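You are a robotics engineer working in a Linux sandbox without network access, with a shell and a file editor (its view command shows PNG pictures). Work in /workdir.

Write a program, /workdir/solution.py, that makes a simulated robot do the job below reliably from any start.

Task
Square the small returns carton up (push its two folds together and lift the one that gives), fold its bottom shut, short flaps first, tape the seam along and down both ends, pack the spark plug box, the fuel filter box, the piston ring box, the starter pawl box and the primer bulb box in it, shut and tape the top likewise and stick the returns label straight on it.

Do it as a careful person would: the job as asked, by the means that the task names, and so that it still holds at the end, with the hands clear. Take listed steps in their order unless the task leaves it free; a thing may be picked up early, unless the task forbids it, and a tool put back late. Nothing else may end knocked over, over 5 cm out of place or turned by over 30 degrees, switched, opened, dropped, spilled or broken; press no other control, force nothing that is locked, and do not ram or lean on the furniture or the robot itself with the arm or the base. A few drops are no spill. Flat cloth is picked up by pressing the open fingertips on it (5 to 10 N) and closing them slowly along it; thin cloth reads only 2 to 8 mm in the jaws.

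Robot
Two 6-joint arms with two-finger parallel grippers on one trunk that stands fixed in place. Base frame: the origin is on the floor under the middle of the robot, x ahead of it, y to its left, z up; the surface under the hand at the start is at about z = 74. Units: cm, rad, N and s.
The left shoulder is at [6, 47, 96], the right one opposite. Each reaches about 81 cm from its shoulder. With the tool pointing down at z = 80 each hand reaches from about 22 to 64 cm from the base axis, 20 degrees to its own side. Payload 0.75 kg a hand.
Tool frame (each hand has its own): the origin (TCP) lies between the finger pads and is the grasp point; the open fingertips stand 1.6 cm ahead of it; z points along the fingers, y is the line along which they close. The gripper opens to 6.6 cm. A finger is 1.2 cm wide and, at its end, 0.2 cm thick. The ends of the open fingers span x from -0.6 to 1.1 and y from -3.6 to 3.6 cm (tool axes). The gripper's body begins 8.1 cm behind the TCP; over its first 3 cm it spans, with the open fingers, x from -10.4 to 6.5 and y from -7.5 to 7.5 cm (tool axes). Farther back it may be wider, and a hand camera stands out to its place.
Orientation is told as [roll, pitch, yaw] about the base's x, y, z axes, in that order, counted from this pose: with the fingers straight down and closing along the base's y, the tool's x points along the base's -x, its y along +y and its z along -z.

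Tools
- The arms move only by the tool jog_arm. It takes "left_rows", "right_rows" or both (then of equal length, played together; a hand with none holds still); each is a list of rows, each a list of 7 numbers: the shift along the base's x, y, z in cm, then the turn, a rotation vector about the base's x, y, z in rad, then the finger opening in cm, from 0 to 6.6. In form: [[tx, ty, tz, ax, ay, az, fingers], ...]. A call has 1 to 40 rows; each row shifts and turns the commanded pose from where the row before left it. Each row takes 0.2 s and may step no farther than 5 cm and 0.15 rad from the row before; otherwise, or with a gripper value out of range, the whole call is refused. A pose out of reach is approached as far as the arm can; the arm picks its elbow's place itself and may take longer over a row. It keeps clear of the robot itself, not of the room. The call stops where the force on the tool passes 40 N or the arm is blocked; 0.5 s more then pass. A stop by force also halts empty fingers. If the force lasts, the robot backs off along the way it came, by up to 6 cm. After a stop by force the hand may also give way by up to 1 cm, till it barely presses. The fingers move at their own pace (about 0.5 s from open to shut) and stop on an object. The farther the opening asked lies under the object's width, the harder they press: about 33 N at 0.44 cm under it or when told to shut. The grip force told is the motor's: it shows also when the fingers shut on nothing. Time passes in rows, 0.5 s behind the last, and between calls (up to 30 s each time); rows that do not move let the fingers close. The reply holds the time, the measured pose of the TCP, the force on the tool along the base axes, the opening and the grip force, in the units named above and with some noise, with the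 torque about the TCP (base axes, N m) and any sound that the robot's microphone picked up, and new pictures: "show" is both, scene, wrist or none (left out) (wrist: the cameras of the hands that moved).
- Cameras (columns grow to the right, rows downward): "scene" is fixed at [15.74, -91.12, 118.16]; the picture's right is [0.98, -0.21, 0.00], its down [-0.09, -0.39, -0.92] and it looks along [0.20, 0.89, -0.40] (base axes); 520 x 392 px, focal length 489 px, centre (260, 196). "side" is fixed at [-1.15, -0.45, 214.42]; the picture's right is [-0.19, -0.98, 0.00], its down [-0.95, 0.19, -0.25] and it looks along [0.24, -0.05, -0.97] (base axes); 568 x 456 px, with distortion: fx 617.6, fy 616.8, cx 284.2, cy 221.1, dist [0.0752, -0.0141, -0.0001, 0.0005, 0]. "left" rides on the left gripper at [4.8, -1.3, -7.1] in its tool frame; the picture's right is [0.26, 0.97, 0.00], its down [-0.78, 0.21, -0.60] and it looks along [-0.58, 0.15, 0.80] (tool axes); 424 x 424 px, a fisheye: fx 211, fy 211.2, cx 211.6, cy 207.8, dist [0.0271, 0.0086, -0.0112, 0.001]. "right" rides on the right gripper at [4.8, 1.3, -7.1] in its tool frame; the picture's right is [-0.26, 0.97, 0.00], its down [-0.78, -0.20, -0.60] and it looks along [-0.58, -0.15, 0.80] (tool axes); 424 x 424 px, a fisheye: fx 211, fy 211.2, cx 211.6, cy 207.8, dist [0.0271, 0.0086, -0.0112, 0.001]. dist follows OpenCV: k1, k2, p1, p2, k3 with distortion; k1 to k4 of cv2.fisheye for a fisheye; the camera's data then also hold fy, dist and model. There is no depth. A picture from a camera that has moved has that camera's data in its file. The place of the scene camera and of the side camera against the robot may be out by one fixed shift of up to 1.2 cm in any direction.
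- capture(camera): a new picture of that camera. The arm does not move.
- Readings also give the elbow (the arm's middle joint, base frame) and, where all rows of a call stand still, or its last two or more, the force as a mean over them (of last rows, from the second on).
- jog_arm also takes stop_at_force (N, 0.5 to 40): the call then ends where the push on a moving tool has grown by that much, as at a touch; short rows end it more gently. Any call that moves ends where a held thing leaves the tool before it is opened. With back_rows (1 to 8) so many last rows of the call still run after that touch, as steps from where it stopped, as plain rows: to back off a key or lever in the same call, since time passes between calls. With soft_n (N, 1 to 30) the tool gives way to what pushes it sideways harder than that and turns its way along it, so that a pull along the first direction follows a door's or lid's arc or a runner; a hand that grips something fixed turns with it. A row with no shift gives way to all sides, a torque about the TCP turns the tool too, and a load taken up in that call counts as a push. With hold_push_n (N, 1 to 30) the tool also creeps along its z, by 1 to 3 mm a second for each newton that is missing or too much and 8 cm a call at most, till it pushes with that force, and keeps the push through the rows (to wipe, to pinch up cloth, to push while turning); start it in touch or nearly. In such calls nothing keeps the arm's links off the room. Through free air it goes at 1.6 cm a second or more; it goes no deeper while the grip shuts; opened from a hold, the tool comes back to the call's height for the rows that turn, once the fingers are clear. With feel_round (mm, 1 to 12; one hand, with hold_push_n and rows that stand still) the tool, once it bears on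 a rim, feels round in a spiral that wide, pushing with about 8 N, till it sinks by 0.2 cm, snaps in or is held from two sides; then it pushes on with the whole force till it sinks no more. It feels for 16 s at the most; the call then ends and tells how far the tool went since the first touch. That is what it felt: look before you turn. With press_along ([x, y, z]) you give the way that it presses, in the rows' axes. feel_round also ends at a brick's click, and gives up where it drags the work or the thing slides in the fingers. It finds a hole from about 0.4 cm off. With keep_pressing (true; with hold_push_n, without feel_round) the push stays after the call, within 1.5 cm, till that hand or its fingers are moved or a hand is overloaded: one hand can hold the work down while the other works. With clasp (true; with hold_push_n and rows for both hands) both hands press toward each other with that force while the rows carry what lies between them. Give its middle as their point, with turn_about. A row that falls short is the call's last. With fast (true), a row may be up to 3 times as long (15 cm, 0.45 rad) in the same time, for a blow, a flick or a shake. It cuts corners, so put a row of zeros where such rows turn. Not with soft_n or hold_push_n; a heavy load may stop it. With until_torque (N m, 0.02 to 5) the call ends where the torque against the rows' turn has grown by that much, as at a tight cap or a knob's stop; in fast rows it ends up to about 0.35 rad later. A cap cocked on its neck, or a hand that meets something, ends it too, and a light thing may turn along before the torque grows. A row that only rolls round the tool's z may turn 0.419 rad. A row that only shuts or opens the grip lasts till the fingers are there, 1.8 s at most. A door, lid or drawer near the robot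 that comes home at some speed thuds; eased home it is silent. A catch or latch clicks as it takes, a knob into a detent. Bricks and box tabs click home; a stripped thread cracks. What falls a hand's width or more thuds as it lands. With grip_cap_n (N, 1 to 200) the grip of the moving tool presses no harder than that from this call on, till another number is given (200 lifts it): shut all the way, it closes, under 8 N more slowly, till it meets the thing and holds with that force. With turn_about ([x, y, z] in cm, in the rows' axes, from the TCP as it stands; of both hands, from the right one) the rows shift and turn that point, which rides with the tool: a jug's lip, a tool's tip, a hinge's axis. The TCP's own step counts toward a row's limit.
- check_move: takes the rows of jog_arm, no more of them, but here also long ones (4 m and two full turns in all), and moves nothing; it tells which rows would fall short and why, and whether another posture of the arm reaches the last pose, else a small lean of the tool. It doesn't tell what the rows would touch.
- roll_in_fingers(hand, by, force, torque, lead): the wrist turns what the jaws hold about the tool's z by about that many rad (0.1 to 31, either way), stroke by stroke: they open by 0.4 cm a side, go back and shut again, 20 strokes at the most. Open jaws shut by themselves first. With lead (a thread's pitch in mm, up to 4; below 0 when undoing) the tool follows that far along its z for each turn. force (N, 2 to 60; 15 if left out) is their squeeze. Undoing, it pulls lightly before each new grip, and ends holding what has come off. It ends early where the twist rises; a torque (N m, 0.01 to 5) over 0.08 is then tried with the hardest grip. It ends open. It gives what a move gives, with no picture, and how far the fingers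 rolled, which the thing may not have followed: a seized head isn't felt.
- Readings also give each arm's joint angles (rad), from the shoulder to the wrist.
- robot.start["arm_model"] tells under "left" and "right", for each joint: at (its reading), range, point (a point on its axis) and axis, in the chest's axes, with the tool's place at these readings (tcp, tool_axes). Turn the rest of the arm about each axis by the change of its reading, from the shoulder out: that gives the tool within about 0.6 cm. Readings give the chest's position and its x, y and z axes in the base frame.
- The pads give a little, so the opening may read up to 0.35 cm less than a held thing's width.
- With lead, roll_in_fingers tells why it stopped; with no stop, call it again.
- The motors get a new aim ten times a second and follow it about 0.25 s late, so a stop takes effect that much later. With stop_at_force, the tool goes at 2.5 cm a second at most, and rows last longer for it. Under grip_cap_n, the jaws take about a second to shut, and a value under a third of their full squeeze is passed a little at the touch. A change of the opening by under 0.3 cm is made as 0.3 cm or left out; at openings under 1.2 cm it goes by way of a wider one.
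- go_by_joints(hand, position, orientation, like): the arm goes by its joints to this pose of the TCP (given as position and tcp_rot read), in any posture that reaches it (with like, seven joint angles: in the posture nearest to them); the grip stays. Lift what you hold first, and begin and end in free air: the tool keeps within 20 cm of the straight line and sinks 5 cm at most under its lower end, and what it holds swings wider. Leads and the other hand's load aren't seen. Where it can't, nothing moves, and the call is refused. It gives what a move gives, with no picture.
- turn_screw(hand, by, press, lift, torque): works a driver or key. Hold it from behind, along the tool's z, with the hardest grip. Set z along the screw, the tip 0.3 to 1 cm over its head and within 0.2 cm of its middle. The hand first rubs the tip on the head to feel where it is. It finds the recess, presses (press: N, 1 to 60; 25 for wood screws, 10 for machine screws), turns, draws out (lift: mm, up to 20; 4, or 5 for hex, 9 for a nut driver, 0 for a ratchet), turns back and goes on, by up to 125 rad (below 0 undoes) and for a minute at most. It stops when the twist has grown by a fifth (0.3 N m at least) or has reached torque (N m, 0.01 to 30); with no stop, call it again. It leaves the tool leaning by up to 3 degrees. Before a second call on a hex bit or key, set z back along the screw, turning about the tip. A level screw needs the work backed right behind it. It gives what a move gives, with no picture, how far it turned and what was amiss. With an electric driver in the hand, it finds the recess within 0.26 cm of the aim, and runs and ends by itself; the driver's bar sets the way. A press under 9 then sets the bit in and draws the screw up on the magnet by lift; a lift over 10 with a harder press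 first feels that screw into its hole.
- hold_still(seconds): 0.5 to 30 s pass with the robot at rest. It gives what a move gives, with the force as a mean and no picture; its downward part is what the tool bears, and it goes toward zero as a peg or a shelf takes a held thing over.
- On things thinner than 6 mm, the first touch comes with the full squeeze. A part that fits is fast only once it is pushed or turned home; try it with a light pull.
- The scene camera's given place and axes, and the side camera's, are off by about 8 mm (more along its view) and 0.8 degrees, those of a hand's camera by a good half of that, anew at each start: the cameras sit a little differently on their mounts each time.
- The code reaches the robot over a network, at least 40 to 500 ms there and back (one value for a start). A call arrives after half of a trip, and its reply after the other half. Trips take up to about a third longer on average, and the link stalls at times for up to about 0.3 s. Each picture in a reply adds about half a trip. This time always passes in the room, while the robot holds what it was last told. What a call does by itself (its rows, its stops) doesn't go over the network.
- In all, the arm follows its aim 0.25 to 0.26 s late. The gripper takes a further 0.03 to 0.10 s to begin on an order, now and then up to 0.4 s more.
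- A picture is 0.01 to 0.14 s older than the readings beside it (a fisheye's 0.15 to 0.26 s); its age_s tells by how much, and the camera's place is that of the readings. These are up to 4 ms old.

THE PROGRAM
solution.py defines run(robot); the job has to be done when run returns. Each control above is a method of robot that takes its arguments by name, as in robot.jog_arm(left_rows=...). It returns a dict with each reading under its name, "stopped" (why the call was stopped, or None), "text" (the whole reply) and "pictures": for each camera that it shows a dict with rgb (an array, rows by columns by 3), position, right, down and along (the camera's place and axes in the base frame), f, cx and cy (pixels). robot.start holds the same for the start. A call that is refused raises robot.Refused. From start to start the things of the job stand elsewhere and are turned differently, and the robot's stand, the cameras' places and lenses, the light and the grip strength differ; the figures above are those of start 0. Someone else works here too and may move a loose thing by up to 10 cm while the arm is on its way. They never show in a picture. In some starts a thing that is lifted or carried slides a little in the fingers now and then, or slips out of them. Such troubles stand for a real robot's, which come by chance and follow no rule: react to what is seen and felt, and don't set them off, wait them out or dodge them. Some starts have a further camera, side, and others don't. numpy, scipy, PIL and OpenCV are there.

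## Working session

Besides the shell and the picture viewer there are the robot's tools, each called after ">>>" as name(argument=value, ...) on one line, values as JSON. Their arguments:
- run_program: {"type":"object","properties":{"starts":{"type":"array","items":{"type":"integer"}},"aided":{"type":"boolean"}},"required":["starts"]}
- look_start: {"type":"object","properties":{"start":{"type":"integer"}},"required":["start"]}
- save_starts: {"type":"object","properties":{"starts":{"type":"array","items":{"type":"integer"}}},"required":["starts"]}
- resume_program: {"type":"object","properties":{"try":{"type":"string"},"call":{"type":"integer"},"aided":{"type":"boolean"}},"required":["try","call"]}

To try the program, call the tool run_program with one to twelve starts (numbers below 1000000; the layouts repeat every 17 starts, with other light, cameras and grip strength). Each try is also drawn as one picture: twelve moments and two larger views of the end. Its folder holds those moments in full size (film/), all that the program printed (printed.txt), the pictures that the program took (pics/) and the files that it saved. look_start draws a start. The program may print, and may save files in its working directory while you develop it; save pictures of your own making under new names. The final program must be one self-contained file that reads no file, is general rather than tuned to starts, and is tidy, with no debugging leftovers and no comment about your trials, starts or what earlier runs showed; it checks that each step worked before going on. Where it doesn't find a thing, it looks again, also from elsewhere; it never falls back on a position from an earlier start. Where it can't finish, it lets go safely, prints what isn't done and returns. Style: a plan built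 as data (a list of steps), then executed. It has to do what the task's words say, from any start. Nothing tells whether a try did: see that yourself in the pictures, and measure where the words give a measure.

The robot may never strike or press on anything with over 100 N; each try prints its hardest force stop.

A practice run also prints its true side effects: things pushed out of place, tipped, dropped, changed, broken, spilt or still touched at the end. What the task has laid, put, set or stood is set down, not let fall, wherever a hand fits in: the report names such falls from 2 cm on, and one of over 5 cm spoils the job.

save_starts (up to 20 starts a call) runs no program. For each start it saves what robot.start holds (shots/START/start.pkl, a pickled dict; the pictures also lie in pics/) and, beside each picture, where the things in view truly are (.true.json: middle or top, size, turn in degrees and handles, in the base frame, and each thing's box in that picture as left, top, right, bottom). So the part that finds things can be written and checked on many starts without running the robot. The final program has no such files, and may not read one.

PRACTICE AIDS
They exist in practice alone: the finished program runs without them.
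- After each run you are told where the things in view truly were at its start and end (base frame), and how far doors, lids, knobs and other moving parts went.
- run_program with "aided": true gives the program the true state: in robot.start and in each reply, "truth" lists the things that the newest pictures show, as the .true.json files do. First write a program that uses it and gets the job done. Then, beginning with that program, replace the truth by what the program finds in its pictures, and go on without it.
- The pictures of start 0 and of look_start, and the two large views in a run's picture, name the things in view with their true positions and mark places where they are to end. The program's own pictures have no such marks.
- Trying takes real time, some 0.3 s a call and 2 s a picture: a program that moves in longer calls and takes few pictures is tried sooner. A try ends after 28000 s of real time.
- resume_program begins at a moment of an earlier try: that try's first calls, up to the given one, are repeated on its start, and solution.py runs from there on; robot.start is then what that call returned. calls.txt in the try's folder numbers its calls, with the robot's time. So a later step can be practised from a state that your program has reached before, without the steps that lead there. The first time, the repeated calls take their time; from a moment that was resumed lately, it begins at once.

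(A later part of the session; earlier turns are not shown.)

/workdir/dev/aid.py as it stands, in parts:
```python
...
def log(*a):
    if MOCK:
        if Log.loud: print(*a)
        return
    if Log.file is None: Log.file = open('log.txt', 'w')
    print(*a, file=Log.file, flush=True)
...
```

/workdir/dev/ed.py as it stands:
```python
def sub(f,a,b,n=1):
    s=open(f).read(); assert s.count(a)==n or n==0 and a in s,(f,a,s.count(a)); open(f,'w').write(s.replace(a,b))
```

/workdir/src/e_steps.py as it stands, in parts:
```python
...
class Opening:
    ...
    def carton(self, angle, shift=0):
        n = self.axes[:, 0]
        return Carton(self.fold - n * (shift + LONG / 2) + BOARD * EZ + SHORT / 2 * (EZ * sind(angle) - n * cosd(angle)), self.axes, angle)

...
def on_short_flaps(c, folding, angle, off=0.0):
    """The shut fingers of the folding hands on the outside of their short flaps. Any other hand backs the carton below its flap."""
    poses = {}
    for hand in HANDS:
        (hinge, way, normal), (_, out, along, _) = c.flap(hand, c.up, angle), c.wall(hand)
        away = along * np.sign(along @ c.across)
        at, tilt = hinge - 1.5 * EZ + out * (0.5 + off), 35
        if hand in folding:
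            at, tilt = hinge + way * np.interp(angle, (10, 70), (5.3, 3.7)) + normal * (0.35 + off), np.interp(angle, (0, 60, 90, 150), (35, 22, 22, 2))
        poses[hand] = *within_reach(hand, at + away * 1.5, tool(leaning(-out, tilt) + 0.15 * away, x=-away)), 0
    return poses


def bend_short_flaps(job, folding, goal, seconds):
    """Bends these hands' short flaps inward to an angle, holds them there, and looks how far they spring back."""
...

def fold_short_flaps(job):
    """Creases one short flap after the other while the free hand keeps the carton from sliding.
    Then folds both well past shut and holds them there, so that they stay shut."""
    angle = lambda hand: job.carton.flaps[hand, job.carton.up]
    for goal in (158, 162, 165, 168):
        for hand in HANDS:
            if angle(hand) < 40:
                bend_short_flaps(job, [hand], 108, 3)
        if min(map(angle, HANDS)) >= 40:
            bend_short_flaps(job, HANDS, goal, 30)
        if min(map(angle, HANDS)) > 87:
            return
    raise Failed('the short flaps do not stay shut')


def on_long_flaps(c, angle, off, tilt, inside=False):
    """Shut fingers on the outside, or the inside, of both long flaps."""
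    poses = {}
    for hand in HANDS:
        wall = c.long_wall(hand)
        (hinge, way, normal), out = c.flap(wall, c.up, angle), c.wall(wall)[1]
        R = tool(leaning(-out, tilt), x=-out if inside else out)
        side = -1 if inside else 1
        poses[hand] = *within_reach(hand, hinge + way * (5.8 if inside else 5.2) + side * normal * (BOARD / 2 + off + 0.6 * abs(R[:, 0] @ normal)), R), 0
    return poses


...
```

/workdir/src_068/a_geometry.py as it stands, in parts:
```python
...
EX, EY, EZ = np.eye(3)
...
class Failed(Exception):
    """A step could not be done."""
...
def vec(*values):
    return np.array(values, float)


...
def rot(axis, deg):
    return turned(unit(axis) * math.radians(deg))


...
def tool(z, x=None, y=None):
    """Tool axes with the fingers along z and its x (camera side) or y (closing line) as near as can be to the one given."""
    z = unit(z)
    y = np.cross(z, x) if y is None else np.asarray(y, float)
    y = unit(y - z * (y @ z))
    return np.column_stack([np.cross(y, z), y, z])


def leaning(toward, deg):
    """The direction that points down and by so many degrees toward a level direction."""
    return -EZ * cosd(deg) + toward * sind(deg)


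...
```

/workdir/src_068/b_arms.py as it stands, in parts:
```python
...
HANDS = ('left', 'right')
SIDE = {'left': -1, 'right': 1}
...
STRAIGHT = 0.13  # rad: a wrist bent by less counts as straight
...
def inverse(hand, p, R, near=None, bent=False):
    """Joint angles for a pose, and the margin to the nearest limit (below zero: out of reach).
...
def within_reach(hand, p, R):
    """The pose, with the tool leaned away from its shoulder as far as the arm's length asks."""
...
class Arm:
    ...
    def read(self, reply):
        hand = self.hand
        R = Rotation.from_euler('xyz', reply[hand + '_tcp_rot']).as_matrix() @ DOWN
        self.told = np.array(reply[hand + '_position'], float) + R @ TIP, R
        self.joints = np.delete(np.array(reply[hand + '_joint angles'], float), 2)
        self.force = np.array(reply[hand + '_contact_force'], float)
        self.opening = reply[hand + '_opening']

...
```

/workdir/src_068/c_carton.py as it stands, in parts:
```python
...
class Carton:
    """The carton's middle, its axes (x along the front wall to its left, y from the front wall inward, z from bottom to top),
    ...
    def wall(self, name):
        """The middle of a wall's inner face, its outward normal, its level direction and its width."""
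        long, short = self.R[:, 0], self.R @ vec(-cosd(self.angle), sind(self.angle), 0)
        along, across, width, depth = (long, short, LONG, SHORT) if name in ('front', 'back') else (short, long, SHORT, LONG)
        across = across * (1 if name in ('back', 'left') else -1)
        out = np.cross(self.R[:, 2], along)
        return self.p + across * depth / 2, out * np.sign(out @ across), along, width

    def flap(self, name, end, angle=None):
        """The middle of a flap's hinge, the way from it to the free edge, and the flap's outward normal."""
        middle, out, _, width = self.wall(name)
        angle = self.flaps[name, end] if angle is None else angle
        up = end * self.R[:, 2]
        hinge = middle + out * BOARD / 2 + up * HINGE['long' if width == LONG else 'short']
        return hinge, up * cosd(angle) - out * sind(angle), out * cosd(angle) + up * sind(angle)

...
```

```bash
cd /workdir && sed -n '/^def within_reach/,/^$/p;/^def hand_points/,/^$/p' src/*.py; sed -n '/^class Hands/,$p' src/b_arms.py
```

```text
def within_reach(hand, p, R):
    """The pose, with the tool leaned away from its shoulder as far as the arm's length asks."""
    for _ in range(20):
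        w = p - R @ (TIP + WRIST * EZ) - shoulder(hand)
        if norm(w) < 58.5:
            break
        R = turned(unit(np.cross(R[:, 2], w)) * (norm(w) - 58.45) / 22) @ R
    return p, R

def hand_points(opening):
    """Points on the outside of a hand, in tool axes from the point between its fingertips."""
    points = []
    for back in (0, 0.7, 1.5, 2.5, 3.5, 4.5, 5.5, 7.3, 9.2):
        half, thick = min(0.6 + 0.37 * back, 3.2), min(0.2 + 0.39 * back, 2.3)
        points += [(x * half, s * (opening / 2 + y * thick), -back) for x in (-1, 0, 1) for y in (0, 1) for s in (-1, 1)]
    points += [(x * (3.0 - 0.12 * abs(y)) - 0.3, y, z) for x in (-1, 0, 1) for y in np.linspace(-7.7, 7.7, 9) for z in (-9.4, -12.5)]
    points += [(x, y, z) for x, z in ((4, -8.6), (5.4, -8.1), (6.3, -9.3), (5.2, -10.6)) for y in (-2.2, 0, 2.2)]
    points += [(x, y, z) for x, z in ((-5.5, -13), (-7, -12), (-8.6, -11.2), (-10.2, -11.6), (-11.2, -13.8), (-7.5, -16)) for y in (-2.3, 0, 2.3)]
    points += [(x, y, z) for x in (-3, 2.6) for y in (-2.8, 2.8) for z in (-15, -18, -21.6, -24)]
    return np.array(points, float)

class Hands:
    """Moves both arms along true poses."""

    def __init__(self, robot, obstacles):
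        self.robot, self.obstacles = robot, obstacles
        self.arms = {hand: Arm(hand, robot.start) for hand in HANDS}
        self.sounds = []

    def __getitem__(self, hand):
        return self.arms[hand]

    def call(self, name, **arguments):
        try:
            reply = getattr(self.robot, name)(**arguments)
        except self.robot.Refused as refusal:
            raise Failed(str(refusal))
        if 'left_tcp_rot' in reply:
            for arm in self.arms.values():
                arm.read(reply)
        self.sounds += [word for line in re.findall('heard: (.*)', reply['text']) for word in re.findall('[a-z]+', line)]
        return reply

    def heard(self, sound):
        """How often this sound has been heard since it was last asked for."""
        heard, self.sounds = self.sounds.count(sound), [other for other in self.sounds if other != sound]
        return heard

    def play(self, tracks, wait=0):
        """Runs tracks: for each hand a list of joint angles, each with an opening."""
        rows, before = [], {hand: self[hand].q for hand in tracks}
        for k in range(max(map(len, tracks.values()))):
            goal = {hand: track[min(k, len(track) - 1)] for hand, track in tracks.items()}
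            n = max(self.rows_between(hand, before[hand], q, 4.4, 0.13) for hand, (q, _) in goal.items())
            rows += [{hand: (before[hand] + (q - before[hand]) * (i + 1) / n, grip) for hand, (q, grip) in goal.items()} for i in range(n)]
            before = {hand: q for hand, (q, _) in goal.items()}
        rows += rows[-1:] * wait
        while rows:
            straight = lambda row: [hand for hand, (q, _) in row.items() if abs(q[4] - self[hand].offset[4]) < STRAIGHT]
            # With a straight wrist a pose does not tell its joints apart, so that stretch is done by the joints.
            beyond = next((k for k, row in enumerate(rows) if not straight(row)), len(rows) - 1)
            if straight(rows[0]) and all([self.by_joints(hand, q) for hand, (q, _) in rows[beyond].items()]):
                rows = rows[beyond:]
            part = {hand + '_rows': [] for hand in tracks}
            for _ in range(40):
                steps = {hand: self[hand].row_to(*rows[0][hand]) for hand in tracks}
                for hand, (row, _) in steps.items():
                    part[hand + '_rows'].append(row)
                if all(there for _, there in steps.values()):
                    rows.pop(0)
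                if not rows or straight(rows[0]):
                    break
            reply = self.call('jog_arm', show='none', **part)
            astray = [hand for hand in tracks if np.abs(self[hand].joints + self[hand].offset - self[hand].q).max() > 0.5]
            if reply['stopped'] or astray or 'out of reach' in reply['text']:
                for hand, arm in self.arms.items():
                    if not self.by_joints(hand, arm.joints + arm.offset if hand in tracks else arm.q):
                        arm.rest()
                        arm.adrift = True
                raise Stopped(reply['stopped'] or 'the arm fell short')

    def by_joints(self, hand, q):
        """The robot's own move by its joints, which also settles what the arm was last told. Tells whether the robot took it."""
        arm = copy.copy(self[hand])
        joints = arm.command(q)
        p, R = forward(hand, joints)
        try:
            self.call('go_by_joints', hand=hand, position=(p - R @ TIP).tolist(), like=np.insert(joints, 2, 0).tolist(),
                      orientation=Rotation.from_matrix(R @ DOWN).as_euler('xyz').tolist())
        except Failed:
            return False
        self[hand].command(q)
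        self[hand].sent, self[hand].adrift = (p, R), False
        return True

    @staticmethod
    def rows_between(hand, a, b, step, turn):
        poses = [forward(hand, a + (b - a) * t) for t in np.linspace(0, 1, 5)]
        longest = max(max(norm(u[0] - v[0]) / step, norm(rotvec(u[1] @ v[1].T)) / turn) for u, v in zip(poses, poses[1:]))
        return max(1, math.ceil(max(4 * longest, np.abs(b - a).max() / 0.25) - 1e-6))

    def move(self, step=3.0, turn=0.11, wait=0, **paths):
        """Straight lines through the waypoints (position, axes, opening) of each hand; what is left out stays."""
        paths = {hand: path if isinstance(path, list) else [path] for hand, path in paths.items()}
        at = {hand: (*self[hand].aim, self[hand].grip) for hand in paths}
        q = {hand: self[hand].q for hand in paths}
        tracks = {hand: [] for hand in paths}
        for k in range(max(map(len, paths.values()))):
            to = {}
            for hand, path in paths.items():
                point = (*path[min(k, len(path) - 1)], None, None, None)
                to[hand] = tuple(old if new is None else new for old, new in zip(at[hand], point))
            n = max(1, *(math.ceil(max(norm(to[h][0] - at[h][0]) / step, norm(rotvec(to[h][1] @ at[h][1].T)) / turn) - 1e-6) for h in paths))
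            for hand in paths:
                for i in range(n):
                    q[hand] = self.solve(hand, between(at[hand], to[hand], (i + 1) / n), q[hand])
                    tracks[hand].append((q[hand], to[hand][2]))
            at = to
        self.play(tracks, wait)

    def follow(self, poses, **options):
        """Both hands through a list of waypoints, each of which names the hands."""
        self.move(**{hand: [pose[hand] for pose in poses] for hand in poses[0]}, **options)

    def shift(self, step=3.0, **shifts):
        self.move(step=step, **{hand: (self[hand].aim[0] + shift,) for hand, shift in shifts.items()})

    def solve(self, hand, pose, near):
        q, margin = self[hand].joints_for(*pose, near)
        if margin < -0.15 or np.abs(q - near).max() > 2.0:
            raise Failed('the %s hand cannot get there' % hand)
        return q

    def room(self, route, grips, solids):
        """By how much a route of joint angles keeps more than its due distance from the solids and from the other arm."""
        samples = {hand: [self[hand].q] for hand in HANDS}
        for a, b in zip(route, route[1:]):
            n = max(self.rows_between(hand, a[hand], b[hand], 3, 0.2) for hand in a)
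            for hand in HANDS:
                samples[hand] += list(np.linspace(a[hand], b[hand], n + 1)[1:]) if hand in a else [self[hand].q] * n
        spare = 9
        for hand, other in (HANDS, HANDS[::-1]):
            if hand in grips:
                qs, outline = samples[hand], np.vstack([hand_points(grips[hand])[::2], self[hand].cargo])
                gaps = np.minimum(clearance(hand, qs, outline, solids), [
                    clearance(hand, [q], outline, arm_solids(other, o, grips.get(other, self[other].grip)))[0] for q, o in zip(qs, samples[other])])
                steps = np.arange(len(qs))
                due = np.minimum(3, np.minimum(gaps[0] + 0.3 * steps, gaps[-1] + 0.3 * steps[::-1]))
                strain = max(weight_moments(hand, q, self[hand].load)[1] for q in qs[1:-1] or qs)
                spare = min(spare, (gaps - due).min(), 12.5 - strain)
        return spare

    def swing(self, bent=False, **goals):
        """A move through free air, evenly in all joints, by a detour where something is in the way."""
        grips = {hand: goal[2] if len(goal) > 2 else self[hand].grip for hand, goal in goals.items()}
        start, end = {hand: self[hand].q for hand in goals}, {hand: self[hand].joints_for(*goal[:2], bent=bent)[0] for hand, goal in goals.items()}
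        solids, rng = self.obstacles(), np.random.default_rng(0)

        def raised(qs, up):
            poses = {hand: forward(hand, q) for hand, q in qs.items()}
            return {hand: np.clip(inverse(hand, *within_reach(hand, p + up * EZ, R), qs[hand])[0], LOW + 0.1, HIGH - 0.1) for hand, (p, R) in poses.items()}

        def routes():
            yield start, end
            for up in (5, 10, 16):
                yield start, raised(start, up), raised(end, up), end
            for k in range(60):
                a, b = raised(start, rng.uniform(0, 12)), raised(end, rng.uniform(0, 12))
                via = {hand: (a[hand] + b[hand]) / 2 + rng.normal(vec(-0.5, -0.5, -0.3, 0, 0, 0)) * (0.15 + k / 150) for hand in goals}
                yield start, a, {hand: np.clip(q, LOW + 0.1, HIGH - 0.1) for hand, q in via.items()}, b, end

        best = -99, None
        for route in routes():
            best = max(best, (self.room(route, grips, solids), route), key=lambda pair: pair[0])
            if best[0] > -0.5:
                break
        if best[0] < -2.5:
            raise Failed('there is no way for the %s hand' % ' and '.join(goals))
        self.play({hand: [(qs[hand], grips[hand]) for qs in best[1][1:]] for hand in goals}, 1)
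        for hand in goals:
            if self[hand].adrift:
                self.by_joints(hand, self[hand].q)
            self[hand].learn()

    def settle(self, tolerance=0.15, **goals):
        """A move that ends in free air, with what the soft joints leave over taken out."""
        hands = [hand for hand in HANDS if hand in goals]
        self.move(wait=1, **goals)
        for _ in range(3):
            hands = [hand for hand in hands if norm(self[hand].error) > tolerance]
            if not hands:
                break
            for hand in hands:
                self[hand].learn()
            self.move(wait=1, **{hand: () for hand in hands})
```

```bash
cd /workdir && cat > dev/t11.py <<'EOF'
exec(open('/workdir/dev/vload.py').read())
import mock_start if False else None
EOF
cat > dev/t11.py <<'EOF'
exec(open('/workdir/dev/vload.py').read())
print('STRAIGHT',STRAIGHT)
def pose(c,hand,angle,off,tilt,brace=False):
    (hinge, way, normal), (_, out, along, _) = c.flap(hand, c.up, angle), c.wall(hand)
    away = along * np.sign(along @ c.across)
    at = hinge - 1.2 * EZ + out * (0.5 + off) if brace else hinge + way * np.interp(angle, (10, 70), (5.3, 3.7)) + normal * (0.35 + off)
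    return within_reach(hand, at + away * 1.5, tool(leaning(-out, tilt) + 0.15 * away, x=-away))
for top in (0,1):
  for hand in HANDS:
    for what,angle,off,br in (('brace',0,2.5,1),('brace',0,0,1),('flap',0,2.5,0),('flap',45,0,0),('flap',90,0,0)):
        out=[]
        for tilt in (12,17,22,28,35):
            w=[]
            for x in (35,38.5,42.5):
              for y in (1,4):
                c=Carton(vec(x,y,79.4),rot(EZ,122),90) if top else Carton(vec(x,y,86.8),rot(EZ,67.5-90)@np.column_stack([EY, EX, -EZ]),98)
                p,R=pose(c,hand,angle,off,tilt,br)
                q,m=inverse(hand,p,R,vec(0.7*SIDE[hand]*-1*-1,0.2,1.5,0,1.2,0)) 
                w.append(abs(q[4]))
            out.append('%d:%.2f'%(tilt,min(w)))
        print('top' if top else 'bot',hand,what,angle,off,*out)
EOF
python dev/t11.py
```

```text
STRAIGHT 0.13
bot left brace 0 2.5 12:0.96 17:0.92 22:0.89 28:0.87 35:0.86
bot left brace 0 0 12:0.96 17:0.92 22:0.88 28:0.85 35:0.83
bot left flap 0 2.5 12:1.15 17:1.11 22:1.07 28:1.03 35:1.00
bot left flap 45 0 12:1.12 17:1.06 22:1.00 28:0.95 35:0.91
bot left flap 90 0 12:1.03 17:0.97 22:0.92 28:0.87 35:0.83
bot right brace 0 2.5 12:0.86 17:0.74 22:0.63 28:0.48 35:0.32
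bot right brace 0 0 12:0.89 17:0.77 22:0.65 28:0.50 35:0.34
bot right flap 0 2.5 12:1.07 17:0.96 22:0.84 28:0.70 35:0.55
bot right flap 45 0 12:1.08 17:0.95 22:0.83 28:0.68 35:0.50
bot right flap 90 0 12:1.00 17:0.88 22:0.75 28:0.60 35:0.42
top left brace 0 2.5 12:0.62 17:0.50 22:0.37 28:0.22 35:0.03
top left brace 0 0 12:0.65 17:0.53 22:0.40 28:0.25 35:0.07
top left flap 0 2.5 12:0.83 17:0.72 22:0.60 28:0.44 35:0.26
top left flap 45 0 12:0.84 17:0.71 22:0.59 28:0.43 35:0.25
top left flap 90 0 12:0.76 17:0.64 22:0.51 28:0.35 35:0.17
top right brace 0 2.5 12:0.95 17:0.94 22:0.94 28:0.96 35:1.00
top right brace 0 0 12:0.95 17:0.93 22:0.93 28:0.94 35:0.97
top right flap 0 2.5 12:1.11 17:1.10 22:1.09 28:1.10 35:1.12
top right flap 45 0 12:1.07 17:1.04 22:1.02 28:1.01 35:1.02
top right flap 90 0 12:0.99 17:0.97 22:0.95 28:0.94 35:0.95
```

```bash
cd /workdir && cat > /tmp/e3.py <<'EOF'
exec(open('/workdir/dev/ed.py').read())
f='/workdir/src/e_steps.py'
sub(f,"""        at, tilt = hinge - 1.5 * EZ + out * (0.5 + off), 35
        if hand in folding:
            at, tilt = hinge + way * np.interp(angle, (10, 70), (5.3, 3.7)) + normal * (0.35 + off), np.interp(angle, (0, 60, 90, 150), (35, 22, 22, 2))
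""","""        at, tilt = hinge - 1.3 * EZ + out * (0.4 + off), 25
        if hand in folding:
            at, tilt = hinge + way * np.interp(angle, (10, 70), (5.3, 3.7)) + normal * (0.35 + off), np.interp(angle, (0, 60, 90, 150), (27, 22, 22, 2))
""")
s=open(f).read(); a=s.index('def fold_short_flaps'); b=s.index('def on_long_flaps')
s=s[:a]+'''def fold_short_flaps(job):
    """Folds both short flaps well past shut and holds them there, so that they stay shut. On its shut bottom the carton would slide
    between the two hands, so there each flap is first creased alone, and so is one that has stayed behind."""
    angle = lambda hand: job.carton.flaps[hand, job.carton.up]
    for goal in (161, 164, 167, 167):
        uncreased = [hand for hand in HANDS if angle(hand) < 40]
        if job.carton.up > 0 or len(uncreased) == 1:
            for hand in uncreased:
                bend_short_flaps(job, [hand], 108, 3)
            if min(map(angle, HANDS)) < 40:
                continue
        bend_short_flaps(job, HANDS, goal, 30)
        if min(map(angle, HANDS)) > 87:
            return
    raise Failed('the short flaps do not stay shut')


'''+s[b:]
open(f,'w').write(s)
EOF
python /tmp/e3.py; awk '/== ready/{f=1} /== open/{f=0} f' runs/070_start64/log.txt | grep -v "view\|refit" | cut -c1-190 | sed -n 8,50p
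```

```text
#39 t79 jog l[45.7  9.2 75.5] e[ 0.  -0.4  0.8] r1 F[-4  3  6] o6.61 r[ 46.5 -12.4  75.8] e[0.9 0.  1.1] r1 F[6 0 3] o6.57  
#40 t80 jog l[45.5  9.6 83.2] e[-0.2  0.  -0. ] r1 F[ 0  0 -3] o6.61 r[ 45.5 -12.3  83.1] e[-0.1  0.1 -0.1] r1 F[-1  1 -3] o6.61  
#41 t82 jog l[ 31.6  21.9 105.9] e[-0.1  0.1 -0. ] r0 F[ 4 -2  2] o6.61 r[ 31.8 -16.7 105.9] e[ 0.1  0.2 -0. ] r1 F[3 2 2] o6.61  
   THING flat carton [45.7 -1.4  0. ] -> [46.2 -1.   2.6] error [-0.1 -0.2 -0.2]
#44 t85 jog l[45.2 18.4 80.5] e[-0.1 -0.2  0.2] r1 F[-5  3  2] o6.61 r[ 46.9 -21.2  81.1] e[-0.2 -0.2  0.3] r1 F[-6 -1  1] o6.61  
   THING flat carton [46.2 -1.   2.6] -> [46.1 -1.2  2.9] error [-0.1 -0.3  0.1]
#47 t87 jog l[45.2 18.7 75.7] e[-0.1  0.1  0. ] r0 F[-1  0  2] o6.61 r[ 47.1 -21.   76.3] e[0.  0.  0.2] r0 F[-4 -2  2] o6.61  
#48 t88 jog r[ 47.2 -21.   76.2] e[0.1 0.  0. ] r0 F[0 0 2] o6.61  
#49 t89 jog l[45.3 18.6 74.5] e[0.  0.1 0.2] r0 F[-6  4  6] o6.57 r[ 47.1 -21.   74.8] e[ 0.1 -0.  -0. ] r0 F[-4 -1  3] o6.61  
#50 t91 jog l[45.4 18.6 74.5] e[0.1 0.  0.2] r0 F[-5  3  3] o6.61 r[ 47.3 -19.4  74.6] e[ 0.3 -0.8 -0.1] r1 F[-16 -14  11] o6.42  
#51 t94 jog l[45.4 18.6 74.6] e[0.1 0.  0.2] r0 F[ 3 -1  4] o6.61 r[ 46.9 -15.1  82.7] e[ 0.1  0.1 -0.1] r0 F[ 2  2 -2] o6.61  
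   redness [np.float32(0.21677995), np.float32(0.2173605)]
  * red 0.22 0.22
#53 t100 jog l[45.3 18.8 80.1] e[ 0.   0.2 -0.2] r1 F[ 0  0 -4] o6.61 r[ 47.2 -21.4  80.6] e[ 0.   0.  -0.2] r0 F[-1  1 -4] o6.61  
#54 t103 jog l[ 32.   21.9 105.8] e[ 0.3  0.1 -0.2] r1 F[ 4 -2  1] o6.61 r[ 31.9 -16.7 105.8] e[ 0.2  0.1 -0.1] r0 F[3 2 1] o6.61  
   THING flat carton [46.1 -1.2  2.9] -> [46.2 -0.6  2.7] error [-0.  -0.2  0.4]
#57 t106 jog l[45.2 18.9 81. ] e[-0.1 -0.2  0.7] r1 F[-4  2  2] o6.61 r[ 47.2 -20.6  80.9] e[ 0.  -0.1  0.2] r0 F[-6 -1  2] o6.61  
   THING flat carton [46.2 -0.6  2.7] -> [46.1 -0.3  2.4] error [-0.2  0.1  0.1]
#60 t107 jog l[45.3 19.1 75.7] e[ 0.   0.1 -0. ] r0 F[1 0 1] o6.61 r[ 47.  -20.6  76. ] e[-0.1 -0.  -0. ] r0 F[-5 -1  3] o6.61  
#61 t108 jog l[45.3 19.  74.5] e[ 0.  -0.   0.2] r0 F[-5  4  8] o6.61 r[ 47.1 -20.5  74.7] e[-0. -0.  0.] r1 F[-4 -2  2] o6.61  
#62 t111 jog l[45.4 19.  74.5] e[ 0.1 -0.   0.2] r0 F[-6  3  9] o6.61 r[ 47.1 -19.4  74.7] e[ 0.  -1.3  0.1] r2 F[-18 -20  14] o6.38  
#63 t114 jog l[45.5 19.  74.6] e[0.2 0.  0.2] r0 F[-2  2  8] o6.57 r[ 46.8 -14.7  82.9] e[-0.1  0.1  0. ] r0 F[ 3  1 -2] o6.61  
   redness [np.float32(0.21691251), np.float32(0.21422148)]
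  * red 0.22 0.21
#65 t120 jog l[45.2 19.3 79.6] e[-0.1  0.2 -0.7] r1 F[-1  0 -3] o6.61 r[ 47.1 -20.9  80.6] e[-0.1  0.1 -0.1] r0 F[ 0  1 -3] o6.61  
#66 t123 jog l[ 31.9  21.8 105.3] e[ 0.2 -0.1 -0.6] r1 F[ 5 -2  1] o6.61 r[ 31.6 -16.8 105.7] e[-0.2  0.1 -0.2] r0 F[4 2 2] o6.61  
   THING flat carton [46.1 -0.3  2.4] -> [46.5 -0.3  2.2] error [-0.1 -0.2 -0.1]
#69 t125 jog l[45.7 19.5 81.1] e[-0.   0.2  0.8] r1 F[-4  2  1] o6.61 r[ 47.1 -20.5  80.8] e[-0.1 -0.2  0.3] r0 F[-5 -2  2] o6.61  
   THING flat carton [46.5 -0.3  2.2] -> [46.4 -0.4  2.3] error [-0.2 -0.3  0. ]
#72 t127 jog l[45.7 19.1 75.7] e[ 0.  -0.2  0. ] r0 F[0 0 2] o6.61 r[ 47.2 -20.   76. ] e[-0.   0.3  0.1] r0 F[-5 -1  1] o6.61  
#73 t128 jog l[45.6 19.4 75.6] e[-0.1  0.1 -0.1] r1 F[ 2 -1 -3] o6.61 r[ 47.3 -20.2  75.8] e[ 0.1  0.  -0.1] r0 F[ 5  2 -3] o6.61  
#74 t129 jog l[45.7 19.4 75.7] e[-0.  0. -0.] r0 F[ 2 -2 -2] o6.61  
#75 t130 jog l[45.8 19.2 74.5] e[ 0.1 -0.1  0.2] r0 F[-8  5  8] o6.57 r[ 47.2 -20.3  74.6] e[-0.   0.   0.1] r0 F[-3  0  2] o6.61  
#76 t132 jog l[45.9 19.3 74.5] e[ 0.2 -0.   0.2] r0 F[-3  2  8] o6.61 r[ 47.2 -19.6  74.5] e[ 0.  -1.7  0. ] r2 F[-6 -4  8] o6.46 stopped in row 7 (right hand): the force on the tool passed 
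  * #76 stopped in row 7 (right hand): the force on the tool passed  
#77 t133 go_ l[46.  19.2 74.5] e[ 0.3 -0.1  0.2] r0 F[-5  3  2] o6.61  
#78 t134 go_ r[ 47.1 -19.7  74.5] e[-0.1 -1.8  0. ] r2 F[ 2  1 -2] o6.27  
   RAISED #78 ('stopped in row 7 (right hand): the force on the tool passed its limit at 40 N (the readings are from after the stop); the commanded pose is now the measured one',) play:431 <
#79 t136 jog l[45.9 20.5 81.9] e[-0.   0.  -0.3] r0 F[-1  0 -3] o6.61 r[ 47.2 -21.4  81.7] e[-0.1 -0.1 -0.2] r0 F[ 0  0 -3] o6.57  
#80 t139 jog l[ 32.   21.8 105.9] e[ 0.3 -0.1  0. ] r0 F[ 4 -2  2] o6.61 r[ 31.7 -16.8 105.8] e[ 0.   0.  -0.1] r0 F[3 2 2] o6.57  
#81 t140 jog l[ 31.5  21.8 105.9] e[-0.2 -0.  -0. ] r0 F[ 3 -2  1] o6.61 r[ 31.7 -16.9 106. ] e[-0.  -0.1  0.1] r0 F[ 1  0 -4] o6.57  
   THING flat carton [46.4 -0.4  2.3] -> [46.4 -0.3  2.1] error [-0.2 -0.2 -0.1]
#84 t143 jog l[45.4 19.4 80.6] e[-0.3  0.1  0.4] r1 F[-4  1  2] o6.61 r[ 47.1 -20.1  80.9] e[-0.1  0.2  0.1] r0 F[-5 -1  2] o6.57  
```

```bash
cd /workdir && cat > dev/t12.py <<'EOF'
import glob,re,numpy as np
num=lambda s:[float(x) for x in re.findall(r'-?\d+\.?\d*',s)]
rows=[]
for d in sorted(glob.glob('/workdir/runs/0[67]*_start*')):
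    try: L=open(d+'/log.txt').read().split('== open')[0].split('\n')
    except: continue
    m=[l for l in L if l.startswith('   mat ')]
    if not m: continue
    my=num(m[0])[1]; k=0
    for i,l in enumerate(L):
        if 'redness' in l:
            a,b=num(l.replace('float32',''))[:2]
            J=[x for x in L[i-6:i] if ' jog ' in x]
            th=[x for x in L[:i] if 'THING flat' in x][-1]; y=num(th.split('->')[1])[1]
            f=lambda s:(num(s.split(' r[')[1].split(' o')[0]), num(s.split(' l[')[1].split(' o')[0]))
            r,l_=f(J[-2])
            rows.append((y-18.8-(my-21),'%s #%d fold-edge %+.1f z%.1f lag%+.1f Fy%+3d Fz%+3d lFy%+3d  %s'%(d[14:].replace('_start',':'),k,y-18.8-(my-21),r[2],r[4],r[8],r[9],l_[8],'OK' if a>b+0.27 else 'under' if b<-0.2 else 'OVER'))); k+=1
rows.sort()
ok=[r for r in rows if r[1].endswith('OK')]
print(len(rows),len(ok)); print('OK edge',np.round([r[0] for r in ok],1)); print('OK lag',sorted(num(r[1].split('lag')[1])[0] for r in ok))
for r in rows:
    if not r[1].endswith('OK'): print(r[1])
EOF
python dev/t12.py
```

```text
39 36
OK edge [-1.3 -1.3 -1.1 -1.  -1.  -0.9 -0.2 -0.1  0.2  0.3  0.3  0.3  0.4  0.6
  0.6  0.7  0.9  0.9  1.   1.   1.1  1.1  1.2  1.4  1.5  1.7  1.8  2.1
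  2.1  2.1  2.1  2.1  2.2  2.3  2.3  2.7]
OK lag [-1.3, -0.8, -0.7, -0.7, -0.7, -0.7, -0.7, -0.7, -0.7, -0.7, -0.7, -0.6, -0.6, -0.6, -0.6, -0.6, -0.6, -0.6, -0.5, -0.5, -0.5, -0.5, -0.5, -0.5, -0.5, -0.5, -0.5, -0.5, -0.5, -0.5, -0.5, -0.5, -0.4, -0.4, -0.4, -0.4]
070:64 #0 fold-edge -0.1 z74.6 lag-0.8 Fy-14 Fz+11 lFy +3  OVER
070:64 #1 fold-edge +0.8 z74.7 lag-1.3 Fy-20 Fz+14 lFy +3  OVER
063:49 #0 fold-edge +1.0 z74.6 lag-1.2 Fy-26 Fz+22 lFy +5  OVER
```

```bash
cd /workdir && ls && wc -l src/*
```

```text
__pycache__
dev
dry.sh
mk.sh
mock.py
mont.py
pics
runs
shots
solution.py
src
src_061
src_063
src_068
start0
state
t1.py
t10.py
t11.py
t12.py
t13.py
t14.py
t15.py
t16.py
t17.py
t18.py
t2.py
t20.py
t21.py
t22.py
t23.py
t24.py
t25.py
t26.py
t27.py
t28.py
t3.py
t30.py
t31.py
t4.py
t5.py
t6.py
t7.py
t8.py
t9.py
tools_sheet.py
v1.py
v2.py
v3.py
v4.py
v5.py
v6.py
v7.py
v8.py
view
zoom.py
   154 src/a_geometry.py
   394 src/b_arms.py
    89 src/c_carton.py
   175 src/d1_camera.py
   293 src/d2_fit.py
   160 src/d3_eyes.py
   939 src/e_steps.py
    83 src/f_plan.py
  2287 total
```

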